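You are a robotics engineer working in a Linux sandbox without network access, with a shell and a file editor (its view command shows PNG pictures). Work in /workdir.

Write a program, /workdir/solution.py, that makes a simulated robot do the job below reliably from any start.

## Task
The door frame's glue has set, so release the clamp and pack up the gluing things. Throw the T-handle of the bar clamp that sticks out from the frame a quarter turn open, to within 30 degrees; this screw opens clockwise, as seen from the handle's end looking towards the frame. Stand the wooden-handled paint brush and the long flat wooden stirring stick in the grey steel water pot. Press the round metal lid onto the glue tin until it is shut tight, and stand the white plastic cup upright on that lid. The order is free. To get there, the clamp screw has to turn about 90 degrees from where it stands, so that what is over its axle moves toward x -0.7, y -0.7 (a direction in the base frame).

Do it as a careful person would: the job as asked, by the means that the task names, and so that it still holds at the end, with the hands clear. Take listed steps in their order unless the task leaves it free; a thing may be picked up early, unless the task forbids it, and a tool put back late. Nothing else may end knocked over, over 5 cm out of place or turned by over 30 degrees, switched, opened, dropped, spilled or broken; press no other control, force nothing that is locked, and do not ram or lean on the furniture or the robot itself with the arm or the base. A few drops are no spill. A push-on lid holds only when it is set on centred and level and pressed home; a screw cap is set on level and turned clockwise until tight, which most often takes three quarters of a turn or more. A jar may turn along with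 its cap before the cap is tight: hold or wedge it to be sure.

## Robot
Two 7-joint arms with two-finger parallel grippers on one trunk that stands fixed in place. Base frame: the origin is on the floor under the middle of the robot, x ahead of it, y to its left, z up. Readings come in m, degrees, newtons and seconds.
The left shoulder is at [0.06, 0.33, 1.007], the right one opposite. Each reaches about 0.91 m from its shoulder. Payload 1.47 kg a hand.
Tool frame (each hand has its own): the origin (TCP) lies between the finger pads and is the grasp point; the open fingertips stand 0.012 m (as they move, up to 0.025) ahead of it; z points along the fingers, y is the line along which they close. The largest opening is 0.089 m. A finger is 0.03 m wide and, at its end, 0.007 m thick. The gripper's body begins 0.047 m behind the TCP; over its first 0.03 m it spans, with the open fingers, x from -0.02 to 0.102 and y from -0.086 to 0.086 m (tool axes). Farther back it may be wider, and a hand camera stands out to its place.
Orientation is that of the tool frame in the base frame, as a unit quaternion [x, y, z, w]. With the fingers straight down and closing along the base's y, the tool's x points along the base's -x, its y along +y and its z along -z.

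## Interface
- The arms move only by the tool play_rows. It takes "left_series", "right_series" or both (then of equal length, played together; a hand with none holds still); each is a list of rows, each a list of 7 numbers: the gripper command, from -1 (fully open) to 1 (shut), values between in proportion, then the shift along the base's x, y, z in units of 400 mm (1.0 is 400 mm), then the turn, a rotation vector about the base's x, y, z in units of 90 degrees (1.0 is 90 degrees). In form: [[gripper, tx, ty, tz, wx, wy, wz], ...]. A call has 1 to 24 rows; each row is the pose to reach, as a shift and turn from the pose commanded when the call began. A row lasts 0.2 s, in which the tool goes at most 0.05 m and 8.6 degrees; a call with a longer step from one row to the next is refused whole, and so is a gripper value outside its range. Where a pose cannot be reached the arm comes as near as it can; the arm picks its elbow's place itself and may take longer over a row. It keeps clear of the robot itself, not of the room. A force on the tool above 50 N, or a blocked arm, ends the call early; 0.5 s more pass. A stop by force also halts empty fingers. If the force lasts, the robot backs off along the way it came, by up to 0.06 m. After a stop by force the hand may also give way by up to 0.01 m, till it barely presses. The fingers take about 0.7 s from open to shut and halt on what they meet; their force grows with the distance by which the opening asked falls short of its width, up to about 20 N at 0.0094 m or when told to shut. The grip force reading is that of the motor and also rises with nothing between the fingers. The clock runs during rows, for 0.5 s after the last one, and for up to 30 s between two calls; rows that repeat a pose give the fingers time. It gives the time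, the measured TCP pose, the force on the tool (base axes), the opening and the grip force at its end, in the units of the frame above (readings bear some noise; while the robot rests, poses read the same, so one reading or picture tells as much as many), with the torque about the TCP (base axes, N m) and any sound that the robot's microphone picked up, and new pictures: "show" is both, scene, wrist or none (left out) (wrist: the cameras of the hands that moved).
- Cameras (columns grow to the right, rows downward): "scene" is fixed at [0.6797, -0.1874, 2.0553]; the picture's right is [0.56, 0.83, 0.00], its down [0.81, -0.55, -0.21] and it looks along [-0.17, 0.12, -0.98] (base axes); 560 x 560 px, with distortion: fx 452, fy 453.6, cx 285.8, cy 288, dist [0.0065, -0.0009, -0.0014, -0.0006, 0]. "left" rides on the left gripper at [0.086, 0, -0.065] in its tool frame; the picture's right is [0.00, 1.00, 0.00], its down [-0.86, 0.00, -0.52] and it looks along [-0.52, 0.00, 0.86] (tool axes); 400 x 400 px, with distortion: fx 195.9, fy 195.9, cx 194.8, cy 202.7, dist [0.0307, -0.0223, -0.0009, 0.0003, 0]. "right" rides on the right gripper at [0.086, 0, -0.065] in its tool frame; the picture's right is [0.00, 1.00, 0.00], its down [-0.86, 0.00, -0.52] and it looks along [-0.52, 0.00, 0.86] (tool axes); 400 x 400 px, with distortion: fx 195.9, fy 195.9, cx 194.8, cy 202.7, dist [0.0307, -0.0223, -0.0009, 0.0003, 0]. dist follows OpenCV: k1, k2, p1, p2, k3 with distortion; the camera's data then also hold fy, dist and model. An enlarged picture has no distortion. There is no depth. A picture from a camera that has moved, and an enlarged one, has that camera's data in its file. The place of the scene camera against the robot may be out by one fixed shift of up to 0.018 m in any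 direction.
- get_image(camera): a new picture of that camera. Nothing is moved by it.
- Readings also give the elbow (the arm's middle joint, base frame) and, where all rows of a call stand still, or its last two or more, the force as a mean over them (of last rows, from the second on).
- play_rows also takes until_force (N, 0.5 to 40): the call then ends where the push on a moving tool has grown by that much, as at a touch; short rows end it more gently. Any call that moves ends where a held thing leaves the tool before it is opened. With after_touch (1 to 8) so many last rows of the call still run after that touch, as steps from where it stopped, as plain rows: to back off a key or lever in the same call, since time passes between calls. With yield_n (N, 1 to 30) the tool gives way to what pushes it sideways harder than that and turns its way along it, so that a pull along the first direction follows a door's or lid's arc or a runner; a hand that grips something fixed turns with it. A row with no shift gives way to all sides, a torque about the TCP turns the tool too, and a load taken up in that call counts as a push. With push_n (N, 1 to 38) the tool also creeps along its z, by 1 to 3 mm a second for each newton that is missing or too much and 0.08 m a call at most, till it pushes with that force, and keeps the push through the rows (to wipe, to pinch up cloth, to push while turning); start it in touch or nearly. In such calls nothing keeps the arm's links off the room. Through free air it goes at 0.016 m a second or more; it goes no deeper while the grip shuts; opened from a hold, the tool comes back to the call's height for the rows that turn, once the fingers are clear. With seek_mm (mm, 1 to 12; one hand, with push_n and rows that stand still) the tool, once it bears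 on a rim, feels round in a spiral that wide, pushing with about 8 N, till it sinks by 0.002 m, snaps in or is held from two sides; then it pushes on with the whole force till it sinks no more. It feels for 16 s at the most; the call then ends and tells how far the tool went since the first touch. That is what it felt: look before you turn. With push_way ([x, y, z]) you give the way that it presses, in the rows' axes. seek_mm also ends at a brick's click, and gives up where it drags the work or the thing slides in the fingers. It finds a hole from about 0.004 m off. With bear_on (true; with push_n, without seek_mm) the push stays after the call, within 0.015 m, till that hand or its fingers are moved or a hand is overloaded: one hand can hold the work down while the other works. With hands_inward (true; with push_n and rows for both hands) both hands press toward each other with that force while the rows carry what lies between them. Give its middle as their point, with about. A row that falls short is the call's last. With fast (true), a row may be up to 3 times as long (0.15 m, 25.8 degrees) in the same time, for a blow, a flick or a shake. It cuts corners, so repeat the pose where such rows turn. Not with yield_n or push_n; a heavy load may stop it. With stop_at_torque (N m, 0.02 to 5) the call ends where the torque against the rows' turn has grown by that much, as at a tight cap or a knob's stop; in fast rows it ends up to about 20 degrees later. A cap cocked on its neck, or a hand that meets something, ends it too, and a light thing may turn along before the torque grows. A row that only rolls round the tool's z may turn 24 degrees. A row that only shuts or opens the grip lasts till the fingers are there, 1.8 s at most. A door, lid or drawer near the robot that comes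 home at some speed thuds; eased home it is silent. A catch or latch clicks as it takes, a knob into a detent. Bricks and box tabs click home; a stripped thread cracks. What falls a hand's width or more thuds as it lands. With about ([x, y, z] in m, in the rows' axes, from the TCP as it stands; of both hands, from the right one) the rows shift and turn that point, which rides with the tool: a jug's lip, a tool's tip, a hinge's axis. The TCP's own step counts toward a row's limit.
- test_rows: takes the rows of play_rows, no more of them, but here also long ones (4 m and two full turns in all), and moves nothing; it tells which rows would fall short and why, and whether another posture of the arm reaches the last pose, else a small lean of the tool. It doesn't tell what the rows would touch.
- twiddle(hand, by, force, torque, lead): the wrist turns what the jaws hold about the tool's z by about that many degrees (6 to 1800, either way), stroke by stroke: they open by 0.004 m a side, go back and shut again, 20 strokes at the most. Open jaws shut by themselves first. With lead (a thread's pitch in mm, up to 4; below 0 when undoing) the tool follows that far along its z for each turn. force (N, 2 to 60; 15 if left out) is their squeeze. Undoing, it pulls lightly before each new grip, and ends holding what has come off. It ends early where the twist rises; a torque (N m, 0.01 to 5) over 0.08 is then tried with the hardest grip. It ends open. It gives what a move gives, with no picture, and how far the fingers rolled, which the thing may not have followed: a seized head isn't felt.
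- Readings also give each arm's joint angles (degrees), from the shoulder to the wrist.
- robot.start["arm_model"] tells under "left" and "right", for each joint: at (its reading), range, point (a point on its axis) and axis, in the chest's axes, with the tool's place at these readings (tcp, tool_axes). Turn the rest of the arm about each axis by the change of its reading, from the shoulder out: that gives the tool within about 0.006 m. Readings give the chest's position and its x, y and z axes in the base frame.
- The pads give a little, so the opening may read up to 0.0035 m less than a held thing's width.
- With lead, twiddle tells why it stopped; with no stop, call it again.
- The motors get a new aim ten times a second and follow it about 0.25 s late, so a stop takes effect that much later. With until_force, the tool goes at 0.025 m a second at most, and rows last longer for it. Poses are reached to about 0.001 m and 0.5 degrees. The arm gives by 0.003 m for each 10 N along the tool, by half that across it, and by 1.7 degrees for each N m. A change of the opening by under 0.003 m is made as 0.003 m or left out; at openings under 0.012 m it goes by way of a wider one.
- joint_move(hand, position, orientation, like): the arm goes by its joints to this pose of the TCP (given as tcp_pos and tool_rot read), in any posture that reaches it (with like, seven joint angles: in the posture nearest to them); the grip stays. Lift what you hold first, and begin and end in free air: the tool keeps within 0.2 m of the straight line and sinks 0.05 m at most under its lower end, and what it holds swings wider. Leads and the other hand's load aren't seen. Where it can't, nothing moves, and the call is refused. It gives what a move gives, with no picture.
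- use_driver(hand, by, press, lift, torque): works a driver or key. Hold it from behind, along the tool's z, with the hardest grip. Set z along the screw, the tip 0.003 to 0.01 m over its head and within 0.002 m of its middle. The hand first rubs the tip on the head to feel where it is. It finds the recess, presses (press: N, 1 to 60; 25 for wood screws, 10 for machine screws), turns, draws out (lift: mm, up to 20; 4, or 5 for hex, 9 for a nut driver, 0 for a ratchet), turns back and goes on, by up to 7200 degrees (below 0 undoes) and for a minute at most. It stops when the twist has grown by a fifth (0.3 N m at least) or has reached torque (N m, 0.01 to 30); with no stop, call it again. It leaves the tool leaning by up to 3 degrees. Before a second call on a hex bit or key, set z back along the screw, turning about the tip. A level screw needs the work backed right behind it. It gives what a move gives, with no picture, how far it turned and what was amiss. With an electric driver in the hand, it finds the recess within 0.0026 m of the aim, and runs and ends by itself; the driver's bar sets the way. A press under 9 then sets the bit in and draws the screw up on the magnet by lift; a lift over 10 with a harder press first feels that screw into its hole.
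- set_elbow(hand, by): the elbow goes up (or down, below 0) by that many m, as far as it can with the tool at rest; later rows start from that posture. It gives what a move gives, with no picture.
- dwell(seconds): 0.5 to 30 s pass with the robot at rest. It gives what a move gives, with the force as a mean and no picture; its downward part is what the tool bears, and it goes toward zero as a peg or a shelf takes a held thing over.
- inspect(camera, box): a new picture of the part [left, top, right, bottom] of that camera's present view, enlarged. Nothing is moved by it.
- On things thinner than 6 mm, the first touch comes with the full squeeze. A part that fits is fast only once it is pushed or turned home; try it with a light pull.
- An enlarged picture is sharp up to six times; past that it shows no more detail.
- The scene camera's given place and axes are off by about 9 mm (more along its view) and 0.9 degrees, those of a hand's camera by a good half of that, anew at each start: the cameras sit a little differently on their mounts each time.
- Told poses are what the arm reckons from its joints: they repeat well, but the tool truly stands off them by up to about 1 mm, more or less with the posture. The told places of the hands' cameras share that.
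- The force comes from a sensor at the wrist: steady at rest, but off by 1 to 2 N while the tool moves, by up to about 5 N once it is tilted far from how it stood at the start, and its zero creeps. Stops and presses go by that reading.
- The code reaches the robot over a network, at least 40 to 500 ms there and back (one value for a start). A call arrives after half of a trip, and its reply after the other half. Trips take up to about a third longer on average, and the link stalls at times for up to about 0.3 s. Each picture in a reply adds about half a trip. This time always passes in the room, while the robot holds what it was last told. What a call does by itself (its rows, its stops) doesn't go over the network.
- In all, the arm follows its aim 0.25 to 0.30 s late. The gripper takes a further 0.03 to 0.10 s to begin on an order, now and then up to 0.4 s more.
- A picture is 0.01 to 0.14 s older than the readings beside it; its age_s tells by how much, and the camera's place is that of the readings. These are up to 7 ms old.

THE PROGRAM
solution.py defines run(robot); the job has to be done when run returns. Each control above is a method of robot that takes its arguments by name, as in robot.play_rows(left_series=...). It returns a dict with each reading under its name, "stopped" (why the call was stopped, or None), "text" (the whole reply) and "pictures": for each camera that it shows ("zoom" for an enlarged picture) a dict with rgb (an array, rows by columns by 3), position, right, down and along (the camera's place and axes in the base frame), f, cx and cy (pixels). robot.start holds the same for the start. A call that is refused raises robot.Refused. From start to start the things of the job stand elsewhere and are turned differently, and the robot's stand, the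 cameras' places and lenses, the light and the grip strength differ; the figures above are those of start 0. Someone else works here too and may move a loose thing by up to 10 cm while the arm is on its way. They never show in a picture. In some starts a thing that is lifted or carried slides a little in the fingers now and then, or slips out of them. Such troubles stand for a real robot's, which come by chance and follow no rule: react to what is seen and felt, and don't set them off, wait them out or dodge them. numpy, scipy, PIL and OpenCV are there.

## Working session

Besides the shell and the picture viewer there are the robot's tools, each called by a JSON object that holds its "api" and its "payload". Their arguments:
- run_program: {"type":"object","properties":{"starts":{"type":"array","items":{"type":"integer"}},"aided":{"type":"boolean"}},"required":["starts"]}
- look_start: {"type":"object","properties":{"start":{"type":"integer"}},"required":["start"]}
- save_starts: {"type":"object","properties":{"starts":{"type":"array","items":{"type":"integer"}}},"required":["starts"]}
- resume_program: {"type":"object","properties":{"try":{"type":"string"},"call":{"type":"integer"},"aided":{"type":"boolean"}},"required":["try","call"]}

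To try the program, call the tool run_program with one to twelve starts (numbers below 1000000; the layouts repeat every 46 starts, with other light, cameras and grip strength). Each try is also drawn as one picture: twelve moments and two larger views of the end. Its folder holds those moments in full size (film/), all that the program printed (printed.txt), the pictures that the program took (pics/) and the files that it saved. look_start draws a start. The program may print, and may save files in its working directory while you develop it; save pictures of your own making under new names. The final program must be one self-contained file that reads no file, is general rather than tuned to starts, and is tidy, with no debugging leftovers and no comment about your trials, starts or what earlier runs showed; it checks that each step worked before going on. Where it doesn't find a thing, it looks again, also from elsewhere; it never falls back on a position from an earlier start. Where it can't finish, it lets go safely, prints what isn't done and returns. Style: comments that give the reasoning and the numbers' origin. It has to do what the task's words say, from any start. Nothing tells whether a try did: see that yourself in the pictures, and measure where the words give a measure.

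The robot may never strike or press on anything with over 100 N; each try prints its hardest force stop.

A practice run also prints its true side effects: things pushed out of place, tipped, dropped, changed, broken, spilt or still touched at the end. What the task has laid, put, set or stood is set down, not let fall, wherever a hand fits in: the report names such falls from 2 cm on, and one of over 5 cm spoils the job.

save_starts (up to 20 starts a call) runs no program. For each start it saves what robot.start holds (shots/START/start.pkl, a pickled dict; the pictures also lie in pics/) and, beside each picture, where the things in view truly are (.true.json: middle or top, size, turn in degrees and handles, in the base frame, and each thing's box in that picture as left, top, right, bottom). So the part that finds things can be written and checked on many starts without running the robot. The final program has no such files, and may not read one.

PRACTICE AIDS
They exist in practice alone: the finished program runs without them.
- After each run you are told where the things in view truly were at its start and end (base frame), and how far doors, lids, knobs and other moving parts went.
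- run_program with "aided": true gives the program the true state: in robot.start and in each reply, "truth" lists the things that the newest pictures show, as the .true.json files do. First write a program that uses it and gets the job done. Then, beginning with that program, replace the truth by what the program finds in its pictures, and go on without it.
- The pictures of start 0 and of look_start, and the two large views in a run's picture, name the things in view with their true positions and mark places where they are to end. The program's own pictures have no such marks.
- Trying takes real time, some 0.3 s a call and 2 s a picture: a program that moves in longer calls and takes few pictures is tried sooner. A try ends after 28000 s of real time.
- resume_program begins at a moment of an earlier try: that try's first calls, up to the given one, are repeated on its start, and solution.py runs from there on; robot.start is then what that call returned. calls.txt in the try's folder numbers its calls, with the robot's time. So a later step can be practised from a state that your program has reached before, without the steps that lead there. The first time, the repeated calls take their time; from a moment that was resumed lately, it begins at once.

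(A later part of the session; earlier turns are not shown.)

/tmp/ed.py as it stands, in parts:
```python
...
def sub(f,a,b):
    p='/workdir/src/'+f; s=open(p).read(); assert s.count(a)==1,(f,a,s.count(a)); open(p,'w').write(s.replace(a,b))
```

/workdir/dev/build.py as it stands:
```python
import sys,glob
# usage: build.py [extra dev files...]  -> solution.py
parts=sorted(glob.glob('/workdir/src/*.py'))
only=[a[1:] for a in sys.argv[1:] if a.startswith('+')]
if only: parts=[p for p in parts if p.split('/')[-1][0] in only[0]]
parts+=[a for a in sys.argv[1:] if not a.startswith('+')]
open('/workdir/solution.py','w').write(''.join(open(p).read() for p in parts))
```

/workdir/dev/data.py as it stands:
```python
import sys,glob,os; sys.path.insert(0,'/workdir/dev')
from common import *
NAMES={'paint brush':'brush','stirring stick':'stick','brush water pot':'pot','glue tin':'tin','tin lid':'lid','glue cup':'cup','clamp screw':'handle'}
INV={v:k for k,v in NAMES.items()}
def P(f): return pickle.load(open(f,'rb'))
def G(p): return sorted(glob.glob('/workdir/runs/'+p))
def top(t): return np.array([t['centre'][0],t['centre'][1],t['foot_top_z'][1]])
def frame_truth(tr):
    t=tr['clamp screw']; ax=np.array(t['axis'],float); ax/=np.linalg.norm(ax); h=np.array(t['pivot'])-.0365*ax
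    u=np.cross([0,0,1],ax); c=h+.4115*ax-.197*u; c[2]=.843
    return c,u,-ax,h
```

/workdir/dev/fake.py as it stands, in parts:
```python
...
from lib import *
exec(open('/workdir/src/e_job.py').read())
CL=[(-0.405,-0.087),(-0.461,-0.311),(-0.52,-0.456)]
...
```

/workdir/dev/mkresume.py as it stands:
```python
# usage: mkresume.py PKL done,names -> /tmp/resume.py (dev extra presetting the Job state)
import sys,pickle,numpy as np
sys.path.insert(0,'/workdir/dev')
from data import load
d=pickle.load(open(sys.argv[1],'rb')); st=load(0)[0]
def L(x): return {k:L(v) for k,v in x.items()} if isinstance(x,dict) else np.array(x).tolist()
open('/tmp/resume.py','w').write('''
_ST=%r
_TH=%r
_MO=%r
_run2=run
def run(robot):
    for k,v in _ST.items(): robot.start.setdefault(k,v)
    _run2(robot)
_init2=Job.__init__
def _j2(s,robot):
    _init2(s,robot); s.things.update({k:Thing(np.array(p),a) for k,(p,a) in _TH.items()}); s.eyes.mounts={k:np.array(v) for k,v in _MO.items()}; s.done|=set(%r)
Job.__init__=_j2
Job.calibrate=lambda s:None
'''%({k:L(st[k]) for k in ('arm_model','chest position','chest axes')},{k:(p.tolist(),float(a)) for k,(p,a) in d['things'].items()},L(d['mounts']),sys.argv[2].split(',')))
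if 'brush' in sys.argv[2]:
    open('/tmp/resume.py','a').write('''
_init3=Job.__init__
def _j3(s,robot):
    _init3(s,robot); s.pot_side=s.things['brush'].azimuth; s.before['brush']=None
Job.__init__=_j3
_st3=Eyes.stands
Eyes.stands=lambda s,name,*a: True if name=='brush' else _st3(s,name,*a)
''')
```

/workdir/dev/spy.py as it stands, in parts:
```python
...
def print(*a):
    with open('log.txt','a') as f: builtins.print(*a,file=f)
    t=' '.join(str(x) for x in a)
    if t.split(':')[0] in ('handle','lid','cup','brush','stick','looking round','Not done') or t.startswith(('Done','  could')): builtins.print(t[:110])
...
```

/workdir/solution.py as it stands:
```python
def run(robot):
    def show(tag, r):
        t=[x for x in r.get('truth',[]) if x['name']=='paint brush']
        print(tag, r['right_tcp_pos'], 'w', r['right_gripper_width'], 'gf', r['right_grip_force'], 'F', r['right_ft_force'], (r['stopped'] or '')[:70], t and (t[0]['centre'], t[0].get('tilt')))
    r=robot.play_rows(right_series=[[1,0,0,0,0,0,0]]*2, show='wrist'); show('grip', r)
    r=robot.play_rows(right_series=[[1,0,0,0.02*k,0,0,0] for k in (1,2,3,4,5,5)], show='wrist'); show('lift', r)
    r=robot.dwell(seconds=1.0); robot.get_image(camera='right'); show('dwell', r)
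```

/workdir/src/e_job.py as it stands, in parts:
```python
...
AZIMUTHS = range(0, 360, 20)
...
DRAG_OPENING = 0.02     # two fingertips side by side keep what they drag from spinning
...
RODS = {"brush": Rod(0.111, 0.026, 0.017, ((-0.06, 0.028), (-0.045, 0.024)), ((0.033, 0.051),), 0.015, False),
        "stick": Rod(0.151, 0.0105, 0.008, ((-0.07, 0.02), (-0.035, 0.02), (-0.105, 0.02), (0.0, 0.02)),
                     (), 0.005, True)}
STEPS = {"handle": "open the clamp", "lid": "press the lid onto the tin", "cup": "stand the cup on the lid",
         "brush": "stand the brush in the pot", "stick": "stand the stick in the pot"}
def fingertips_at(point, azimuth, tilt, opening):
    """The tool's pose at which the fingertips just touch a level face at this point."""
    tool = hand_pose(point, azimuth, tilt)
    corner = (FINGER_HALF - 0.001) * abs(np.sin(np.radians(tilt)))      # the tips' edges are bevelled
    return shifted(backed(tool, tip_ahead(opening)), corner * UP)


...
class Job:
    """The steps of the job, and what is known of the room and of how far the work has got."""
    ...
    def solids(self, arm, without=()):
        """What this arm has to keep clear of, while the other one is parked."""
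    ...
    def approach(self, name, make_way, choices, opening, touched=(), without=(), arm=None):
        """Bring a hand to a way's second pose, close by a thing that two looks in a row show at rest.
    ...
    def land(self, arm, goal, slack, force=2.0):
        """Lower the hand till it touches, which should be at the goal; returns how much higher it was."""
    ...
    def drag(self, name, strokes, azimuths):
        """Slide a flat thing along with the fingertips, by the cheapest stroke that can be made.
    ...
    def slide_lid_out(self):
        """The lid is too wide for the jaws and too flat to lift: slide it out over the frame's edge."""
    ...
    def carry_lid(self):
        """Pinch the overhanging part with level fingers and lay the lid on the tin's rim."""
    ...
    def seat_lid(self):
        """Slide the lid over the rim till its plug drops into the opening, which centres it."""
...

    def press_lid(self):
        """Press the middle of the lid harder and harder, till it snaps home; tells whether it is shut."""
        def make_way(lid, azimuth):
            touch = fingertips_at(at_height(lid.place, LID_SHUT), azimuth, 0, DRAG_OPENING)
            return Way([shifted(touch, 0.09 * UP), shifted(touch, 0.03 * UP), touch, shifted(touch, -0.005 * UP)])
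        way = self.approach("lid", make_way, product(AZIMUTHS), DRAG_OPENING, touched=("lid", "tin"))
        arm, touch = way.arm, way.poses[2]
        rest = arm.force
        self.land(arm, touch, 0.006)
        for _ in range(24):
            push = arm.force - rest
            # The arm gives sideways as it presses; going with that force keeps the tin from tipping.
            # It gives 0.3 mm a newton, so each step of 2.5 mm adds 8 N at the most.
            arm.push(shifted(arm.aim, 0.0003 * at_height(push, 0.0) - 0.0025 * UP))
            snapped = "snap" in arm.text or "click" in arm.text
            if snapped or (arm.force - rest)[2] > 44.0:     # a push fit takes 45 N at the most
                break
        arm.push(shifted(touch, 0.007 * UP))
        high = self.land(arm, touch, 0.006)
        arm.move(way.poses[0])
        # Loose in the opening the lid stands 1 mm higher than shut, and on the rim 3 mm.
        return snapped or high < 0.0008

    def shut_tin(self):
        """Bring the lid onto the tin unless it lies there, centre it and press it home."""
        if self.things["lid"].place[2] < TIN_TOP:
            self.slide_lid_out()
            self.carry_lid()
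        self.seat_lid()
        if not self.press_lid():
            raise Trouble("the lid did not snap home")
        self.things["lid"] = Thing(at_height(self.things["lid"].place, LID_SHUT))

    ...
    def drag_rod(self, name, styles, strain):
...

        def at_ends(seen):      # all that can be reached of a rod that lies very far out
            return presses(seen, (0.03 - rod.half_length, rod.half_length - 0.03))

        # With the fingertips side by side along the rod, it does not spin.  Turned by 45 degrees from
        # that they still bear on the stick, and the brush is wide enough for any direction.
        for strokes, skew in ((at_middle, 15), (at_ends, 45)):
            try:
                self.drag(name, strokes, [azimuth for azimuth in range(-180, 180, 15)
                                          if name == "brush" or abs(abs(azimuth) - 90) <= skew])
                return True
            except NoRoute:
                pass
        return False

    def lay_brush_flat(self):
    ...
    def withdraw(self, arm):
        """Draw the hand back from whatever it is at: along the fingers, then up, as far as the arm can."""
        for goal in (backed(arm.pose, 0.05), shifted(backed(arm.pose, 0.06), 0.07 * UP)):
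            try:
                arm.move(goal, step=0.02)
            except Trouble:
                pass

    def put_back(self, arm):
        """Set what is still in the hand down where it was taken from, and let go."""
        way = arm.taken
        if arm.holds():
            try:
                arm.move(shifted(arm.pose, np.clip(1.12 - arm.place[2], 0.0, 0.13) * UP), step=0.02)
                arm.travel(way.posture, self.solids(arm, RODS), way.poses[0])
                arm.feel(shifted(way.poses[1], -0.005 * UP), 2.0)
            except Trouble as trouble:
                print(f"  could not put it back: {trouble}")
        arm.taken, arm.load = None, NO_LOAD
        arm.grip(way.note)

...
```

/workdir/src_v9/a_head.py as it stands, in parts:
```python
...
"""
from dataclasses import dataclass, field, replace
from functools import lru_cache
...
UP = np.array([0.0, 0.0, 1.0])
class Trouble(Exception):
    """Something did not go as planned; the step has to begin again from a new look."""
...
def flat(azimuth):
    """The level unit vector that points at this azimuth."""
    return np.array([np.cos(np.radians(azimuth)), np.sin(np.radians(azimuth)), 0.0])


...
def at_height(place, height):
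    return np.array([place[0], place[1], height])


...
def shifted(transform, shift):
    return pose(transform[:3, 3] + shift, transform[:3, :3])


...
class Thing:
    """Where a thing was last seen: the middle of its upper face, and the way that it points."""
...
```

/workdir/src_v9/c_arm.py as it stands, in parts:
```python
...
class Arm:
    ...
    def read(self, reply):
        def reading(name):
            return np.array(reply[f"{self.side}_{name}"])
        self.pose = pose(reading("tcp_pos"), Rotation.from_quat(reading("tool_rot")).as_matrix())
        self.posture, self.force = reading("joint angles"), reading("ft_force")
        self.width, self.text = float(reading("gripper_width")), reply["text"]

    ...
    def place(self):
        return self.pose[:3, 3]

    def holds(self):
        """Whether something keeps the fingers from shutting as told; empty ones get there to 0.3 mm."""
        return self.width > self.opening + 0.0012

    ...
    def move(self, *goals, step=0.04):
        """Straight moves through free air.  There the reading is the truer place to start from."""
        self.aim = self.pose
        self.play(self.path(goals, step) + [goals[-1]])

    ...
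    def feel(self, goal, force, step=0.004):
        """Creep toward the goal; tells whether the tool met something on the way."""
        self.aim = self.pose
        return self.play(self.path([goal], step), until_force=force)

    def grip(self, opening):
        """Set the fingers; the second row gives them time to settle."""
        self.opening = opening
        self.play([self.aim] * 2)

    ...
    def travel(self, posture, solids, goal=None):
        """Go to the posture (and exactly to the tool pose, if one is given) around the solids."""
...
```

{"api": "resume_program", "payload": {"try": "039_start426", "call": 164, "aided": true}}

```text
start 426: the program ran to its end; ended at 267 s after 4 calls; force stops 0; side effects: none; picture: runs/040_start426/film.png
truly, at the start (base frame, m): clamp screw middle [0.495, 0.322, 0.824], turned to -0.0 degrees (shut -5400.0, open 1980.0); paint brush middle [0.716, -0.381, 0.808], turned 149.0 degrees; brush water pot middle [0.55, -0.468, 0.847], turned 120.0 degrees; glue tin middle [0.467, -0.236, 0.869], turned -138.0 degrees; stirring stick middle [0.757, -0.304, 0.804], turned 135.0 degrees; glue cup middle [0.79, -0.173, 0.838], turned -39.0 degrees; tin lid middle [0.665, -0.085, 0.847], turned 45.0 degrees; tape measure middle [0.354, -0.396, 0.833], turned 85.0 degrees
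truly, at the end (base frame, m): clamp screw middle [0.495, 0.322, 0.824], turned to -0.0 degrees (shut -5400.0, open 1980.0); paint brush middle [0.715, -0.383, 0.808], turned 149.0 degrees; brush water pot middle [0.55, -0.468, 0.847], turned 120.0 degrees; glue tin middle [0.467, -0.235, 0.869], turned -138.0 degrees; stirring stick middle [0.757, -0.304, 0.804], turned 135.0 degrees; glue cup middle [0.468, -0.235, 0.98], turned -39.0 degrees; tin lid middle [0.467, -0.235, 0.938], turned 43.0 degrees; red pencil middle [0.463, -0.58, 0.803], turned 115.0 degrees; tape measure middle [0.354, -0.396, 0.833], turned 85.0 degrees; sill rail middle [1.051, -0.232, 0.822], turned 135.0 degrees; wooden mallet middle [0.587, -0.799, 0.83], turned 120.0 degrees; packing block middle [0.998, -0.648, 0.82], turned 72.0 degrees
truly, parts that move: clamp screw turns from -5400 (shut) to 1980 (open) degrees: -0 at the start, -0 to -0 on the way, -0 at the end; clamp jaw slides from -60 (shut) to 22 (open) mm: -0 at the start, -0 to -0 on the way, -0 at the end
grip [0.6884, -0.3651, 0.8257] w 0.0511 gf 27.9 F [0.4, 0.0, 1.7]  ([0.716, -0.382, 0.808], 0)
lift [0.6885, -0.3651, 0.8644] w 0.0023 gf 3.5 F [0.0, 0.1, 0.1] stopped in row 5 (right hand): the held thing left the tool; the comma ([0.715, -0.383, 0.808], 0)
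dwell [0.6886, -0.3651, 0.8644] w 0.0 gf 21.6 F [-0.1, -0.2, -0.3]  ([0.715, -0.383, 0.808], 0)
```

```bash
cd /workdir; python3 - <<'E'
exec(open('/tmp/ed.py').read())
f='e_job.py'
sub(f,'''        if arm.holds():
            try:
                arm.move(shifted(arm.pose, np.clip(1.12 - arm.place[2], 0.0, 0.13) * UP), step=0.02)
                arm.travel(way.posture, self.solids(arm, RODS), way.poses[0])
                arm.feel(shifted(way.poses[1], -0.005 * UP), 2.0)
            except Trouble as trouble:
                print(f"  could not put it back: {trouble}")
''','''        try:
            arm.grip(arm.opening)       # fingers that have just lost their hold may still be shutting
            if arm.holds():
                if np.abs(arm.pose - way.poses[0]).max() > 0.1:     # it has been carried off or turned
                    with suppress(Trouble):     # a stretched arm rises as far as it can
                        arm.move(shifted(arm.pose, np.clip(1.12 - arm.place[2], 0.0, 0.13) * UP), step=0.02)
                    arm.travel(way.posture, self.solids(arm, RODS), way.poses[0])
                arm.move(way.poses[0], step=0.02)
                arm.feel(shifted(way.poses[1], -0.005 * UP), 2.0)
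        except Trouble as trouble:
            print(f"  could not put it back: {trouble}")
''')
sub(f,'''            try:
                arm.move(goal, step=0.02)
            except Trouble:
                pass
''','''            with suppress(Trouble):
                arm.move(goal, step=0.02)
''')
sub(f,'''            try:
                self.drag(name, strokes, [azimuth for azimuth in range(-180, 180, 15)
                                          if name == "brush" or abs(abs(azimuth) - 90) <= skew])
                return True
            except NoRoute:
                pass
''','''            with suppress(NoRoute):
                self.drag(name, strokes, [azimuth for azimuth in range(-180, 180, 15)
                                          if name == "brush" or abs(abs(azimuth) - 90) <= skew])
                return True
''')
sub('a_head.py','from dataclasses import','from contextlib import suppress\nfrom dataclasses import')
E
python3 dev/build.py; awk 'length>120' solution.py; cat src/b_plan.py | sed -n 95,210p; cat dev/drop.py
```

```text
        outward = goals[:, :3, 3] - self.LEVER * goals[:, :3, 2] - self.shoulder
        seeds = np.tile([0.0, 10.0, 0.0, 70.0, 0.0, 0.0, 0.0], (len(goals), 1))
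        seeds[:, 0] = np.degrees(np.arctan2(outward[:, 1], outward[:, 0])) * self.axes[0, 2]
        seeds[:, 4:6] = np.tile(wrists, (len(goals) // len(wrists), 1))
        postures, miss = self.solve(seeds, goals, 24, 0.3)
        postures = wrap(postures)
        good = np.flatnonzero((miss < 0.001) & (self.leeway(postures) > 5.0))
        # Several seeds end in the same posture: keep one of each.
        kinds = np.column_stack([index[good], np.round(postures[good] / 20.0)])
        good = good[np.unique(kinds, axis=0, return_index=True)[1]]
        return postures[good], index[good]

    def leeway(self, posture):
        """Degrees to the nearest joint limit.  The elbow is straight at 23; 33 counts as a limit."""
        margin = np.minimum(posture - self.low, self.high - posture).min(-1)
        return np.minimum(margin, posture[..., 3] - 33.0)

    def balls(self, posture, opening, load=NO_LOAD):
        """Centres and radii of balls that cover elbow, forearm, wrist, hand, fingers and load."""
        tool, places, axes = self.forward(posture)
        elbow, wrist, roll = places[..., 3:4, :], places[..., 5:6, :], axes[..., 4:5, :]
        forearm = unit(roll * np.sum(roll * (elbow - wrist), -1, keepdims=True))
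        balls = np.vstack([HAND_BALLS, finger_balls(opening), load])
        centres = [elbow, wrist + forearm * np.array([[0.08], [0.16], [0.24], [0.31]]),
                   wrist + axes[..., 5:6, :] * np.array([[0.04], [-0.04]]), apply(tool, balls[:, :3])]
        return np.concatenate(centres, -2), np.concatenate([LINK_RADII, balls[:, 3]])

    def clearance(self, posture, solids, opening, load=NO_LOAD, touched=()):
        """The narrowest gap between the moving arm and the room, or its own trunk and upper arm.

        Fingers and load may meet the solids that are named as touched.
        """
        centres, radii = self.balls(posture, opening, load)
        elbow, hand, fingers = centres[..., :1, :], len(LINK_RADII), len(LINK_RADII) + len(HAND_BALLS)
        gap = np.full(posture.shape[:-1], 1.0)
        for name, solid in solids.items():
            end = fingers if name in touched else None
            gap = np.minimum(gap, (solid.distance(centres[..., :end, :]) - radii[:end]).min(-1))
        trunk = Solid(self.shoulder, self.shoulder[2], 0.01)
        gap = np.minimum(gap, (trunk.distance(centres[..., 1:, :]) - radii[1:]).min(-1) - 0.075)
        for share in (0.35, 0.7, 1.0):
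            middle = self.shoulder + share * (elbow - self.shoulder)
            own = np.linalg.norm(centres[..., hand:, :] - middle, axis=-1) - radii[hand:]
            gap = np.minimum(gap, own.min(-1) - 0.08)
        return gap


@dataclass
class Way:
    """One way to do a piece of work: tool poses that are joined by straight moves."""
    poses: list
    cost: float = 0.0
    load: np.ndarray = field(default_factory=lambda: NO_LOAD)     # balls in the tool frame
    note: object = None             # whatever the step needs to know about this way
    arm: object = None              # filled in by the planner, like the posture at the first pose
    posture: np.ndarray = None


def rate_ways(arm, ways, solids, opening, touched=(), posture=None):
    """The ways that this arm can go, cheapest first; each pays for tight gaps and joint limits.

    All ways have the same number of poses and the same load.  With a posture given they all begin
    from it, else from any posture that reaches their first pose.
    """
    chain, paths = arm.chain, np.array([way.poses for way in ways])
    if posture is None:
        starts, index = chain.postures_for(paths[:, 0])
    else:
        starts, index = np.tile(posture, (len(ways), 1)), np.arange(len(ways))
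    now, gap, leeway = starts, np.ones(len(starts)), np.full(len(starts), 90.0)
    haste = np.zeros(len(starts))
    path = [paths[:, 0]]
    for leg in range(1, paths.shape[1]):
        path += between(paths[:, leg - 1], paths[:, leg], 0.03, 12.0)
    for goals in path:
        if not len(index):
            return []
        new, miss = chain.solve(now, goals[index], 3, 0.02)
        haste = np.maximum(haste, np.abs(new - now).max(1))
        leeway = np.minimum(leeway, chain.leeway(new))
        gap = np.minimum(gap, chain.clearance(new, solids, opening, ways[0].load, touched))
        # A joint that has to swing over 30 degrees in one short step is at a singular posture.
        good = (miss < 0.002) & (leeway > 5.0) & (gap > 0.003) & (haste < 30.0)
        starts, index, now = starts[good], index[good], new[good]
        gap, leeway, haste = gap[good], leeway[good], haste[good]
    costs = (4.0 * np.maximum(1 - gap / 0.04, 0) ** 2 + 3.0 * np.maximum(1 - leeway / 35.0, 0) ** 2
             + np.maximum(haste / 15.0 - 1, 0) + np.abs(starts - arm.posture).sum(1) / 600.0)
    rated = [replace(ways[i], cost=ways[i].cost + cost, arm=arm, posture=start)
             for i, cost, start in zip(index, costs, starts)]
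    return sorted(rated, key=lambda way: way.cost)


def joint_route(arm, goal, solids):
    """Postures that lead to the goal on straight joint moves, well clear of the room.

    The direct move is tried first, then detours with the shoulder, elbow and wrist bent otherwise.
    """
    chain, start, chance = arm.chain, arm.posture, np.random.default_rng(0)
    ends = chain.clearance(np.array([start, goal]), solids, arm.opening, arm.load)
    shares = np.linspace(0.0, 1.0, 13)[1:, None]
    for spread, count in ((0.0, 1), (0.5, 60), (1.0, 120), (1.6, 200)):
        bend = spread * (chance.normal(size=(count, 2, 7)) * [15, 15, 0, 20, 15, 25, 15] + [0, -20, 0, 0, 0, 0, 0])
        along = np.sort(chance.uniform(-0.3, 1.3, size=(count, 2, 1)).clip(0, 1), axis=1)
        vias = (start + along * (goal - start) + bend).clip(chain.low + 8, chain.high - 25)
        routes = np.concatenate([np.tile(start, (count, 1, 1)), vias, np.tile(goal, (count, 1, 1))], 1)
        if not spread:
            routes = np.array([[start, (2 * start + goal) / 3, (start + 2 * goal) / 3, goal]])
        samples = (routes[:, :-1, None] + shares * np.diff(routes, axis=1)[:, :, None]).reshape(count, -1, 7)
        # 4 cm are asked for; near its ends a route need only be as clear as the ends themselves.
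        off = [np.abs(samples - end).max(-1) for end in (start, goal)]
        asked = np.minimum(0.04, np.minimum(*(gap - 0.003 + 0.001 * far for gap, far in zip(ends, off))))
        clear = (chain.clearance(samples, solids, arm.opening, arm.load) >= asked).all(1)
        if clear.any():
            lengths = np.linalg.norm(np.diff(routes[clear], axis=1), axis=2).sum(1)
            return list(routes[clear][lengths.argmin(), 1:]) if spread else [goal]
    return None

# dev only: lets a carried rod fall now and then, to see where it lands and whether it is found again
_left={'brush':4,'stick':3}; _now=[None]; _rng=[None]
_pick=Job.pick_rod
def _p(s,name,styles):
    if _rng[0] is None: _rng[0]=np.random.default_rng(int(s.things['pot'].place[0]*1e5))
    r=_pick(s,name,styles)
    if _left[name]>0: _now[0]=[name,int(_rng[0].integers(1,14))]
    return r
Job.pick_rod=_p
_play=Arm.play
def _pl(s,poses,retries=3,**o):
    if _now[0] and s.taken and not o:
        name,k=_now[0]
        if k<len(poses) and k<20:
            _now[0]=None; _left[name]-=1; chunk=poses[:k+3]; rows=s.rows(chunk); key=s.side+'_series'
            for r in rows[key][k:]: r[0]=-0.2
            rep=s.robot.play_rows(**rows); s.read(rep); s.aim=s.pose; s.taken_=s.taken
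            t=s.taken; s.taken=None; s.grip(0.05); s.grip(0.0); s.taken=t
            tr=s.robot.raw.get('paint brush' if name=='brush' else 'stirring stick')
            print('DROP',name,'hand',s.place.round(2),'->',tr['centre'],tr['tilt'],tr['yaw'])
            raise Trouble('test drop')
        _now[0][1]=max(k-len(poses),0)
    elif not s.taken: _now[0]=None
    return _play(s,poses,retries,**o)
Arm.play=_pl
```

```bash
cd /workdir; cat > dev/putback.py <<'E'

# dev only: interrupts each carry once while the thing is still held, to exercise put_back
_seen=set(); _cnt=[None]; _rng=[None]; _cur=[None]
_att=Job.attempt
def _a(s,name,*acts):
    _cur[0]=name; _cnt[0]=None
    if _rng[0] is None and 'pot' in s.things: _rng[0]=np.random.default_rng(int(abs(s.things['pot'].place[0])*1e5))
    return _att(s,name,*acts)
Job.attempt=_a
_lift=Job.lift
def _li(s,*a):
    _lift(s,*a)
    if _cur[0] not in _seen: _seen.add(_cur[0]); _cnt[0]=int(_rng[0].integers(0,{'lid':2,'cup':3}.get(_cur[0],7)))
Job.lift=_li
_play=Arm.play
def _pl(s,poses,retries=3,**o):
    if _cnt[0] is not None and s.taken:
        _cnt[0]-=1
        if _cnt[0]<0: _cnt[0]=None; raise Trouble('test break at %s'%s.place.round(2))
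    return _play(s,poses,retries,**o)
Arm.play=_pl
_init4=Job.__init__
def _j4(s,robot): _init4(s,robot); s.done.add('handle')
Job.__init__=_j4
E
python3 dev/build.py dev/spy.py dev/putback.py
```

```text
(no output)
```

{"api": "run_program", "payload": {"starts": [410,412,413,419,421,433], "aided": true}}

```text
start 410: the program ran to its end; ended at 643 s after 421 calls; force stops 0; side effects: none; picture: runs/041_start410/film.png
truly, at the start (base frame, m): clamp screw middle [0.53, 0.286, 0.824], turned to -0.0 degrees (shut -5400.0, open 1980.0); paint brush middle [0.675, -0.404, 0.808], turned 129.0 degrees; brush water pot middle [0.597, -0.511, 0.847], turned 56.0 degrees; glue tin middle [0.517, -0.286, 0.869], turned -56.0 degrees; stirring stick middle [0.73, -0.318, 0.804], turned 135.0 degrees; glue cup middle [0.877, -0.274, 0.838], turned 71.0 degrees; tin lid middle [0.7, -0.12, 0.847], turned 45.0 degrees; tape measure middle [0.389, -0.431, 0.833], turned 85.0 degrees
truly, at the end (base frame, m): clamp screw middle [0.53, 0.286, 0.824], turned to -0.0 degrees (shut -5400.0, open 1980.0); paint brush middle [0.616, -0.506, 0.909], turned -163.0 degrees; brush water pot middle [0.597, -0.512, 0.847], turned 56.0 degrees; glue tin middle [0.517, -0.286, 0.869], turned -56.0 degrees; stirring stick middle [0.601, -0.473, 0.944], turned 62.0 degrees; glue cup middle [0.519, -0.286, 0.98], turned 72.0 degrees; tin lid middle [0.517, -0.286, 0.938], turned 26.0 degrees
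truly, parts that move: clamp screw turns from -5400 (shut) to 1980 (open) degrees: -0 at the start, -0 to -0 on the way, -0 at the end; clamp jaw slides from -60 (shut) to 22 (open) mm: -0 at the start, -0 to -0 on the way, -0 at the end
lid: test break at [ 0.46 -0.22  0.97]
cup: test break at [ 0.52 -0.29  1.03]
brush: test break at [ 0.56 -0.58  1.12]
stick: test break at [ 0.63 -0.44  1.26]

start 412: the program ran to its end; ended at 507 s after 367 calls; force stops 0; side effects: none; picture: runs/041_start412/film.png
truly, at the start (base frame, m): clamp screw middle [0.495, 0.322, 0.824], turned to -0.0 degrees (shut -5400.0, open 1980.0); paint brush middle [0.614, -0.383, 0.808], turned -158.0 degrees; brush water pot middle [0.431, -0.318, 0.847], turned 45.0 degrees; glue tin middle [0.476, -0.204, 0.869], turned 132.0 degrees; stirring stick middle [0.789, -0.48, 0.804], turned 43.0 degrees; glue cup middle [0.798, -0.184, 0.838], turned 33.0 degrees; tin lid middle [0.665, -0.085, 0.847], turned 45.0 degrees; tape measure middle [0.354, -0.396, 0.833], turned 85.0 degrees; red pencil middle [0.463, -0.58, 0.803], turned 115.0 degrees
truly, at the end (base frame, m): clamp screw middle [0.495, 0.322, 0.824], turned to -0.0 degrees (shut -5400.0, open 1980.0); paint brush middle [0.42, -0.3, 0.908], turned -58.0 degrees; brush water pot middle [0.432, -0.317, 0.847], turned 45.0 degrees; glue tin middle [0.476, -0.204, 0.869], turned 132.0 degrees; stirring stick middle [0.458, -0.285, 0.941], turned -111.0 degrees; glue cup middle [0.477, -0.202, 0.98], turned 36.0 degrees; tin lid middle [0.476, -0.204, 0.938], turned 48.0 degrees
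truly, parts that move: clamp screw turns from -5400 (shut) to 1980 (open) degrees: -0 at the start, -0 to -0 on the way, -0 at the end; clamp jaw slides from -60 (shut) to 22 (open) mm: -0 at the start, -0 to -0 on the way, -0 at the end
lid: test break at [ 0.4  -0.15  0.97]
cup: test break at [ 0.47 -0.2   1.04]
brush: test break at [ 0.55 -0.37  0.99]
stick: test break at [ 0.73 -0.53  0.87]

start 413: the program ran to its end; ended at 552 s after 429 calls; force stops 0; side effects: none; picture: runs/041_start413/film.png
truly, at the start (base frame, m): clamp screw middle [0.495, 0.322, 0.824], turned to -0.0 degrees (shut -5400.0, open 1980.0); paint brush middle [0.716, -0.281, 0.808], turned -145.0 degrees; brush water pot middle [0.522, -0.426, 0.847], turned 56.0 degrees; glue tin middle [0.447, -0.214, 0.869], turned -52.0 degrees; stirring stick middle [0.732, -0.517, 0.804], turned 39.0 degrees; glue cup middle [0.867, -0.297, 0.838], turned -44.0 degrees; tin lid middle [0.665, -0.085, 0.847], turned 45.0 degrees; tape measure middle [0.354, -0.396, 0.833], turned 85.0 degrees; clamp jaw middle [0.678, 0.137, 0.784], slid to -0.0 (shut -0.06, open 0.022)
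truly, at the end (base frame, m): clamp screw middle [0.495, 0.322, 0.824], turned to -0.0 degrees (shut -5400.0, open 1980.0); paint brush middle [0.526, -0.406, 0.908], turned -99.0 degrees; brush water pot middle [0.522, -0.426, 0.847], turned 56.0 degrees; glue tin middle [0.447, -0.213, 0.869], turned -52.0 degrees; stirring stick middle [0.564, -0.419, 0.941], turned -152.0 degrees; glue cup middle [0.448, -0.214, 0.981], turned -43.0 degrees; tin lid middle [0.447, -0.214, 0.94], turned 44.0 degrees
truly, parts that move: clamp screw turns from -5400 (shut) to 1980 (open) degrees: -0 at the start, -0 to -0 on the way, -0 at the end; clamp jaw slides from -60 (shut) to 22 (open) mm: -0 at the start, -0 to -0 on the way, -0 at the end
lid: test break at [0.58 0.03 0.86]
cup: a finger met the cup's rim
cup: test break at [ 0.45 -0.21  1.04]
brush: test break at [ 0.51 -0.5   1.03]
stick: test break at [ 0.51 -0.47  1.03]

start 419: the program ran to its end; ended at 581 s after 402 calls; force stops 0; side effects: none; picture: runs/041_start419/film.png
truly, at the start (base frame, m): clamp screw middle [0.495, 0.251, 0.824], turned to -0.0 degrees (shut -5400.0, open 1980.0); paint brush middle [0.573, -0.431, 0.808], turned 135.0 degrees; brush water pot middle [0.649, -0.379, 0.847], turned -21.0 degrees; glue tin middle [0.534, -0.219, 0.869], turned 128.0 degrees; stirring stick middle [0.781, -0.605, 0.804], turned 77.0 degrees; glue cup middle [0.911, -0.359, 0.838], turned -114.0 degrees; tin lid middle [0.665, -0.156, 0.847], turned 45.0 degrees; tape measure middle [0.354, -0.467, 0.833], turned 85.0 degrees
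truly, at the end (base frame, m): clamp screw middle [0.495, 0.251, 0.824], turned to -0.0 degrees (shut -5400.0, open 1980.0); paint brush middle [0.659, -0.361, 0.908], turned -119.0 degrees; brush water pot middle [0.649, -0.379, 0.847], turned -21.0 degrees; glue tin middle [0.533, -0.219, 0.869], turned 128.0 degrees; stirring stick middle [0.667, -0.366, 0.947], turned -132.0 degrees; glue cup middle [0.534, -0.218, 0.98], turned -114.0 degrees; tin lid middle [0.533, -0.219, 0.938], turned 44.0 degrees
truly, parts that move: clamp screw turns from -5400 (shut) to 1980 (open) degrees: -0 at the start, -0 to -0 on the way, -0 at the end; clamp jaw slides from -60 (shut) to 22 (open) mm: -0 at the start, -0 to -0 on the way, -0 at the end
lid: test break at [ 0.47 -0.16  0.97]
cup: test break at [ 0.91 -0.36  0.9 ]
brush: test break at [ 0.62 -0.39  1.16]
stick: test break at [ 0.62 -0.46  1.29]

start 421: the program ran to its end; ended at 638 s after 438 calls; force stops 0; side effects: none; picture: runs/041_start421/film.png
truly, at the start (base frame, m): clamp screw middle [0.495, 0.322, 0.824], turned to -0.0 degrees (shut -5400.0, open 1980.0); paint brush middle [0.638, -0.466, 0.808], turned 126.0 degrees; brush water pot middle [0.501, -0.49, 0.847], turned -42.0 degrees; glue tin middle [0.502, -0.266, 0.869], turned -49.0 degrees; stirring stick middle [0.922, -0.458, 0.804], turned 56.0 degrees; glue cup middle [0.897, -0.286, 0.838], turned -82.0 degrees; tin lid middle [0.665, -0.085, 0.847], turned 45.0 degrees; tape measure middle [0.354, -0.396, 0.833], turned 85.0 degrees; red pencil middle [0.463, -0.58, 0.803], turned 115.0 degrees
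truly, at the end (base frame, m): clamp screw middle [0.495, 0.322, 0.824], turned to -0.0 degrees (shut -5400.0, open 1980.0); paint brush middle [0.51, -0.51, 0.908], turned 115.0 degrees; brush water pot middle [0.501, -0.491, 0.847], turned -42.0 degrees; glue tin middle [0.502, -0.266, 0.869], turned -49.0 degrees; stirring stick middle [0.513, -0.509, 0.948], turned 118.0 degrees; glue cup middle [0.502, -0.265, 0.98], turned -83.0 degrees; tin lid middle [0.502, -0.266, 0.938], turned 41.0 degrees
truly, parts that move: clamp screw turns from -5400 (shut) to 1980 (open) degrees: -0 at the start, -0 to -0 on the way, -0 at the end; clamp jaw slides from -60 (shut) to 22 (open) mm: -0 at the start, -0 to -0 on the way, -0 at the end
lid: test break at [ 0.44 -0.2   0.97]
cup: test break at [ 0.5  -0.26  1.03]
brush: test break at [ 0.65 -0.49  0.94]
stick: test break at [ 0.48 -0.45  1.02]

start 433: the program ran to its end; ended at 659 s after 440 calls; force stops 0; side effects: none; picture: runs/041_start433/film.png
truly, at the start (base frame, m): clamp screw middle [0.495, 0.322, 0.824], turned to -0.0 degrees (shut -5400.0, open 1980.0); paint brush middle [0.682, -0.556, 0.808], turned -152.0 degrees; brush water pot middle [0.514, -0.472, 0.847], turned 157.0 degrees; glue tin middle [0.455, -0.221, 0.869], turned 117.0 degrees; stirring stick middle [0.774, -0.333, 0.804], turned 121.0 degrees; glue cup middle [0.909, -0.299, 0.838], turned -174.0 degrees; tin lid middle [0.665, -0.085, 0.847], turned 45.0 degrees; tape measure middle [0.354, -0.396, 0.833], turned 85.0 degrees
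truly, at the end (base frame, m): clamp screw middle [0.495, 0.322, 0.824], turned to -0.0 degrees (shut -5400.0, open 1980.0); paint brush middle [0.51, -0.492, 0.908], turned 80.0 degrees; brush water pot middle [0.514, -0.472, 0.847], turned 157.0 degrees; glue tin middle [0.455, -0.222, 0.869], turned 117.0 degrees; stirring stick middle [0.548, -0.494, 0.943], turned -53.0 degrees; glue cup middle [0.456, -0.222, 0.98], turned -175.0 degrees; tin lid middle [0.455, -0.222, 0.938], turned 48.0 degrees
truly, parts that move: clamp screw turns from -5400 (shut) to 1980 (open) degrees: -0 at the start, -0 to -0 on the way, -0 at the end; clamp jaw slides from -60 (shut) to 22 (open) mm: -0 at the start, -0 to -0 on the way, -0 at the end
lid: test break at [0.59 0.02 0.86]
cup: test break at [ 0.46 -0.22  1.03]
brush: no way within reach
brush: test break at [ 0.66 -0.5   0.85]
stick: test break at [ 0.68 -0.31  1.01]
```

```bash
cd /workdir; cp solution_v9.py solution.py; sed -n "/^lid: test/,/^cup: test/p" runs/041_start413/log.txt | cut -c1-220 | head -70; grep -c snap runs/041_start*/log.txt
```

```text
lid: test break at [0.58 0.03 0.86]
    #109 scene cup err -1.1 0.1 0.0 az 0.0 s 0.79
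    #110 scene lid err -0.8 0.4 0.0 az 0.0 s 0.88
    #111 scene tin err -0.7 0.3 0.0 az 0.0 s 0.98
    #112 scene pot err -0.4 -1.0 0.0 az 0.0 s 1.00
    #113 scene brush err 0.5 -0.9 0.0 az 0.2 s 0.91
    #114 scene stick err 3.5 1.5 0.0 az 0.2 s 0.93
survey ['handle'] []
    begin side  right 0.028876821967775662 0.96 off 0
stroke lid
    begin side  right (0, 320, 0) 0.34 off 3
    #138 right lid err 0.8 -2.9 0.0 az 0.0 s 0.92
    #140 right lid err -0.6 -2.2 0.0 az 0.0 s 0.97
  #144(143) MOVED tin lid [ 0.42  -0.193  0.941] -> [ 0.447 -0.211  0.94 ] rel [ 0.009 -0.005  0.029] -> [ 0.004 -0.003  0.029] tilt 3 yaw 45.0 w 0.0201
    #146 right lid err 1.2 -2.7 -3.0 az 0.0 s 0.84
    begin side  right (320,) 0.03 off 1
    #149 right lid err 1.3 -2.5 -3.0 az 0.0 s 0.85
    #151 right lid err 0.7 -2.5 -3.0 az 0.0 s 0.82
  #168 play_rows ['stopped in row 9 (right hand): the held thing left the tool; the commanded pose is now the measured one']
    #175 scene cup err -1.1 0.1 0.0 az 0.0 s 0.79
    #176 scene lid err -0.4 0.1 -1.0 az 0.0 s 0.91
    #177 scene pot err -0.4 -1.0 0.0 az 0.0 s 1.00
    #178 scene brush err 0.4 -0.8 0.0 az 0.2 s 0.89
    #179 scene stick err 3.5 1.5 0.0 az 0.2 s 0.93
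survey ['handle', 'lid'] []
    begin side  right (0, 35, 0) 1.11 off 1
    #184 right cup err 0.1 -0.3 0.0 az 0.0 s 0.67
    #186 right cup err -0.7 -0.5 0.0 az 0.0 s 0.67
  #188(187) MOVED glue cup [ 0.867 -0.297  0.838] -> [ 0.828 -0.353  0.842] rel [-0.018 -0.001  0.096] -> [-0.048  0.055  0.014] tilt 9 yaw -46.0 w 0.0887
cup: a finger met the cup's rim
  #189(188) MOVED glue cup [ 0.828 -0.353  0.842] -> [ 0.825 -0.354  0.838] rel [-0.048  0.055  0.014] -> [-0.052  0.056  0.066] tilt 0 yaw -44.0 w 0.0887
    #194 scene cup err -1.4 0.6 0.0 az 0.0 s 0.81
    #195 scene lid err -0.4 0.1 -1.0 az 0.0 s 0.91
    #196 scene pot err -0.4 -1.0 0.0 az 0.0 s 1.00
    #197 scene brush err 0.5 -0.8 0.0 az 0.2 s 0.91
    #198 scene stick err 3.2 1.5 0.0 az 0.2 s 0.90
survey ['handle', 'lid'] []
    begin side  right (320, 35, 0) 1.04 off 1
    #202 right cup err -0.6 -0.3 0.0 az 0.0 s 0.65
    #204 right cup err -1.5 -0.0 0.0 az 0.0 s 0.66
cup: test break at [ 0.45 -0.21  1.04]
runs/041_start410/log.txt:1
runs/041_start412/log.txt:1
runs/041_start413/log.txt:0
runs/041_start419/log.txt:1
runs/041_start421/log.txt:1
runs/041_start433/log.txt:1
```

```bash
cd /workdir; sed -n 146,174p runs/041_start413/calls.txt | awk '{printf "%s:%s(%s) ",$1,$4,$2}'; echo; for d in runs/0[234]*/; do if [ -f $d/log.txt ] && grep -q "survey.*'lid'" $d/log.txt && ! grep -q snap $d/log.txt; then echo nosnap $d; fi; done; grep -h snap runs/0[234]*/log.txt | sed 's/#[0-9]*//' | sort | uniq -c; cat dev/mkresume.py | head -3 >/dev/null; python3 dev/mkresume.py runs/041_start413/L151_right_picture_look.pkl handle; cat > /tmp/press.py <<'E'

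def _work(s):
    arm=s.arms[0]; arm.opening=DRAG_OPENING
    r=s.eyes.robot.dwell(seconds=0.5); arm.read(r); arm.aim=arm.pose
    lid=s.things['lid']; print('P lid est',lid.place,'tin',s.things['tin'].place)
    touch=fingertips_at(at_height(lid.place,LID_SHUT),320,0,DRAG_OPENING); arm.move(shifted(touch,0.03*UP))
    rest=arm.force; print('P first',s.land(arm,touch,0.006))
    for _ in range(24):
        push=arm.force-rest
        arm.push(shifted(arm.aim,0.0003*at_height(push,0.0)-0.0025*UP))
        t=s.eyes.robot.raw['tin lid']; print('P',(arm.force-rest).round(1),'z',round(1000*(arm.place[2]-touch[2,3]),1),'snap' in arm.text,t['centre'],t.get('tilt'),s.eyes.robot.raw['glue tin']['centre'])
        if 'snap' in arm.text or (arm.force-rest)[2]>44: break
    arm.push(shifted(touch,0.007*UP)); print('P second',s.land(arm,touch,0.006),s.eyes.robot.raw['tin lid'])
Job.work=_work
E
python3 dev/build.py dev/spy.py /tmp/resume.py /tmp/press.py
```

```text
146:get_image(166.9) 147:joint_move(168.0) 148:test_rows(168.1) 149:get_image(168.2) 150:play_rows(169.6) 151:get_image(169.7) 152:play_rows(170.8) 153:play_rows(172.1) 154:play_rows(173.5) 155:play_rows(174.7) 156:play_rows(175.9) 157:play_rows(177.2) 158:play_rows(178.4) 159:play_rows(179.6) 160:play_rows(180.8) 161:play_rows(182.6) 162:play_rows(183.8) 163:play_rows(185.0) 164:play_rows(186.2) 165:play_rows(187.5) 166:play_rows(188.7) 167:play_rows(190.5) 168:play_rows(192.8) 169:play_rows(194.0) 170:play_rows(195.4) 171:play_rows(196.8) 172:joint_move(199.6) 173:joint_move(201.8) 174:get_image(201.9) 
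nosnap runs/027_start312/
nosnap runs/029_start333/
nosnap runs/030_start333/
nosnap runs/031_start333/
nosnap runs/035_start1018/
nosnap runs/036_start407/
nosnap runs/041_start413/
    106    play_rows ['heard: snap']
```

{"api": "resume_program", "payload": {"try": "041_start413", "call": 151, "aided": true}}

```text
start 413: the program ran to its end; ended at 192 s after 17 calls; force stops 0; side effects: glue tin/cap is still touched; picture: runs/042_start413/film.png
truly, at the start (base frame, m): clamp screw middle [0.495, 0.322, 0.824], turned to -0.0 degrees (shut -5400.0, open 1980.0); paint brush middle [0.716, -0.281, 0.808], turned -145.0 degrees; brush water pot middle [0.522, -0.426, 0.847], turned 56.0 degrees; glue tin middle [0.447, -0.214, 0.869], turned -52.0 degrees; stirring stick middle [0.732, -0.517, 0.804], turned 39.0 degrees; glue cup middle [0.867, -0.297, 0.838], turned -44.0 degrees; tin lid middle [0.665, -0.085, 0.847], turned 45.0 degrees; tape measure middle [0.354, -0.396, 0.833], turned 85.0 degrees; clamp jaw middle [0.678, 0.137, 0.784], slid to -0.0 (shut -0.06, open 0.022)
truly, at the end (base frame, m): clamp screw middle [0.495, 0.322, 0.824], turned to -0.0 degrees (shut -5400.0, open 1980.0); paint brush middle [0.716, -0.281, 0.808], turned -145.0 degrees; brush water pot middle [0.522, -0.426, 0.847], turned 56.0 degrees; glue tin middle [0.447, -0.214, 0.869], turned -52.0 degrees; stirring stick middle [0.732, -0.517, 0.804], turned 39.0 degrees; glue cup middle [0.867, -0.297, 0.838], turned -44.0 degrees; tin lid middle [0.447, -0.214, 0.938], turned 45.0 degrees; tape measure middle [0.354, -0.396, 0.833], turned 85.0 degrees; red pencil middle [0.463, -0.58, 0.803], turned 115.0 degrees
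truly, parts that move: clamp screw turns from -5400 (shut) to 1980 (open) degrees: -0 at the start, -0 to -0 on the way, -0 at the end; clamp jaw slides from -60 (shut) to 22 (open) mm: -0 at the start, -0 to -0 on the way, -0 at the end
Not done: press the lid onto the tin.
Not done: stand the cup on the lid.
Not done: stand the brush in the pot.
Not done: stand the stick in the pot.
```

```bash
cd /workdir; cp solution_v9.py solution.py; cat runs/042_start413/log.txt | cut -c1-260
```

```text
P lid est [ 0.4483 -0.2135  0.945 ] tin [ 0.4463 -0.2137  0.938 ]
P first 0.0016000000000000458
P [-0.5  0.1  4.5] z 0.9 False [0.447, -0.211, 0.94] 3 [0.447, -0.214, 0.869]
P [0.1 0.  6.3] z 0.6 False [0.447, -0.211, 0.94] 3 [0.447, -0.214, 0.869]
P [-0.5 -0.4 10.3] z 0.3 False [0.447, -0.211, 0.94] 3 [0.447, -0.214, 0.869]
P [-1.7 -0.5 13.9] z 0.1 False [0.447, -0.211, 0.94] 3 [0.447, -0.214, 0.869]
P [-2.2  0.2 18.5] z 0.6 False [0.447, -0.211, 0.94] 2 [0.447, -0.214, 0.869]
P [-2.1 -0.1 22.8] z 0.8 False [0.448, -0.211, 0.94] 2 [0.447, -0.214, 0.869]
P [-3.6 -1.1 26.4] z 0.7 False [0.448, -0.211, 0.94] 2 [0.447, -0.214, 0.869]
P [-1.2 -1.2 28.8] z 0.6 False [0.448, -0.211, 0.94] 2 [0.447, -0.214, 0.869]
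P [-1.7 -1.5 31.6] z -0.1 False [0.448, -0.211, 0.94] 3 [0.447, -0.214, 0.869]
  #14 play_rows ['heard: snap']
P [-3.4 -4.3 34.9] z -1.2 True [0.447, -0.214, 0.938] 0 [0.447, -0.214, 0.869]
  #15 play_rows ['stopped in row 7 (right hand): the held thing left the tool; the commanded pose is now the measured one']
P second -0.0005999999999999339 {'name': 'tin lid', 'centre': [0.447, -0.214, 0.938], 'size': [0.11, 0.11, 0.007], 'yaw': 45.0, 'tilt': 0, 'foot_top_z': [0.935, 0.942]}
Not done: press the lid onto the tin.
Not done: stand the cup on the lid.
Not done: stand the brush in the pot.
Not done: stand the stick in the pot.
```

```bash
cd /workdir; python3 - <<'E'
exec(open('/tmp/ed.py').read())
f='e_job.py'
s=open('/workdir/src/e_job.py').read()
a=s.index('    def press_lid(self):'); b=s.index('        self.things["lid"] = Thing(at_height(self.things["lid"].place, LID_SHUT))')
new='''    def bear_down(self, arm, rest):
        """Press harder and harder from the force at rest; tells whether something was heard to snap home."""
        for _ in range(24):
            # The arm gives sideways as it presses; going with that force keeps the tin from tipping.
            # It gives 0.3 mm a newton, so each step of 2.5 mm adds 8 N at the most.
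            arm.push(shifted(arm.aim, 0.0003 * at_height(arm.force - rest, 0.0) - 0.0025 * UP))
            if "snap" in arm.text or "click" in arm.text:
                return True
            if (arm.force - rest)[2] > 44.0:        # a push fit takes 45 N at the most
                break
        return False

    def press_lid(self):
        """Press the middle of the lid till it snaps home; tells whether it is shut.

        If it does not snap it may be cocked, with one side of its plug on the rim.  It is then
        rubbed round in a small circle, so that the plug drops in, and pressed again.
        """
        def make_way(lid, azimuth):
            touch = fingertips_at(at_height(lid.place, LID_SHUT), azimuth, 0, DRAG_OPENING)
            return Way([shifted(touch, 0.09 * UP), shifted(touch, 0.03 * UP), touch, shifted(touch, -0.005 * UP)])
        way = self.approach("lid", make_way, product(AZIMUTHS), DRAG_OPENING, touched=("lid", "tin"))
        arm, touch = way.arm, way.poses[2]
        rest = arm.force
        for radius in (0.0, 0.004, 0.007):
            high = self.land(arm, touch, 0.006)
            if radius:
                middle = shifted(touch, (high - 0.0015) * UP)
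                arm.push(middle, *(shifted(middle, radius * flat(azimuth)) for azimuth in range(0, 361, 30)), middle)
            snapped = self.bear_down(arm, rest)
            arm.push(shifted(touch, 0.007 * UP))
            if snapped:
                break
        arm.move(way.poses[0])
        # Cocked or on the rim it stands 2 to 3 mm high; lying low and bearing all that, it was shut already.
        return snapped or high < 0.0008

    def shut_tin(self):
        """Bring the lid onto the tin unless it lies there, centre it and press it home."""
        if self.things["lid"].place[2] < TIN_TOP:
            self.slide_lid_out()
            self.carry_lid()
        self.seat_lid()
        if not self.press_lid():
            raise Trouble("the lid did not snap home")
'''
open('/workdir/src/e_job.py','w').write(s[:a]+new+s[b:])
E
awk 'length>120' src/e_job.py; cat > /tmp/press.py <<'E'

_bd=Job.bear_down; _n=[0]
def _b(s,arm,rest):
    t=s.eyes.robot.raw; _n[0]+=1
    print('P before press',_n[0],t['tin lid']['centre'],t['tin lid']['tilt'],'tin',t['glue tin']['centre'],(arm.force-rest).round(1))
    if _n[0]==1: return False
    r=_bd(s,arm,rest); print('P after',r,(arm.force-rest).round(1),t['tin lid']['centre'],t['tin lid']['tilt'],'tin',t['glue tin']['centre']); return r
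Job.bear_down=_b
def _work(s):
    arm=s.arms[0]; arm.opening=DRAG_OPENING
    r=s.eyes.robot.dwell(seconds=0.5); arm.read(r); arm.aim=arm.pose; s.arms[1].parked=True
    print('P result',s.press_lid()); _n[0]=1; print('P again',s.press_lid()); s.done|=set(STEPS)
Job.work=_work
E
python3 dev/build.py dev/spy.py /tmp/resume.py /tmp/press.py
```

```text
(no output)
```

{"api": "resume_program", "payload": {"try": "041_start413", "call": 151, "aided": true}}

```text
start 413: the program ran to its end; ended at 271 s after 76 calls; force stops 0; side effects: none; picture: runs/043_start413/film.png
truly, at the start (base frame, m): clamp screw middle [0.495, 0.322, 0.824], turned to -0.0 degrees (shut -5400.0, open 1980.0); paint brush middle [0.716, -0.281, 0.808], turned -145.0 degrees; brush water pot middle [0.522, -0.426, 0.847], turned 56.0 degrees; glue tin middle [0.447, -0.214, 0.869], turned -52.0 degrees; stirring stick middle [0.732, -0.517, 0.804], turned 39.0 degrees; glue cup middle [0.867, -0.297, 0.838], turned -44.0 degrees; tin lid middle [0.665, -0.085, 0.847], turned 45.0 degrees; tape measure middle [0.354, -0.396, 0.833], turned 85.0 degrees; clamp jaw middle [0.678, 0.137, 0.784], slid to -0.0 (shut -0.06, open 0.022)
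truly, at the end (base frame, m): clamp screw middle [0.495, 0.322, 0.824], turned to -0.0 degrees (shut -5400.0, open 1980.0); paint brush middle [0.716, -0.281, 0.808], turned -145.0 degrees; brush water pot middle [0.522, -0.426, 0.847], turned 56.0 degrees; glue tin middle [0.455, -0.217, 0.869], turned -46.0 degrees; stirring stick middle [0.732, -0.517, 0.804], turned 39.0 degrees; glue cup middle [0.867, -0.297, 0.838], turned -44.0 degrees; tin lid middle [0.455, -0.217, 0.938], turned 53.0 degrees; tape measure middle [0.354, -0.396, 0.833], turned 85.0 degrees; red pencil middle [0.463, -0.58, 0.803], turned 115.0 degrees
truly, parts that move: clamp screw turns from -5400 (shut) to 1980 (open) degrees: -0 at the start, -0 to -0 on the way, -0 at the end; clamp jaw slides from -60 (shut) to 22 (open) mm: -0 at the start, -0 to -0 on the way, -0 at the end
```

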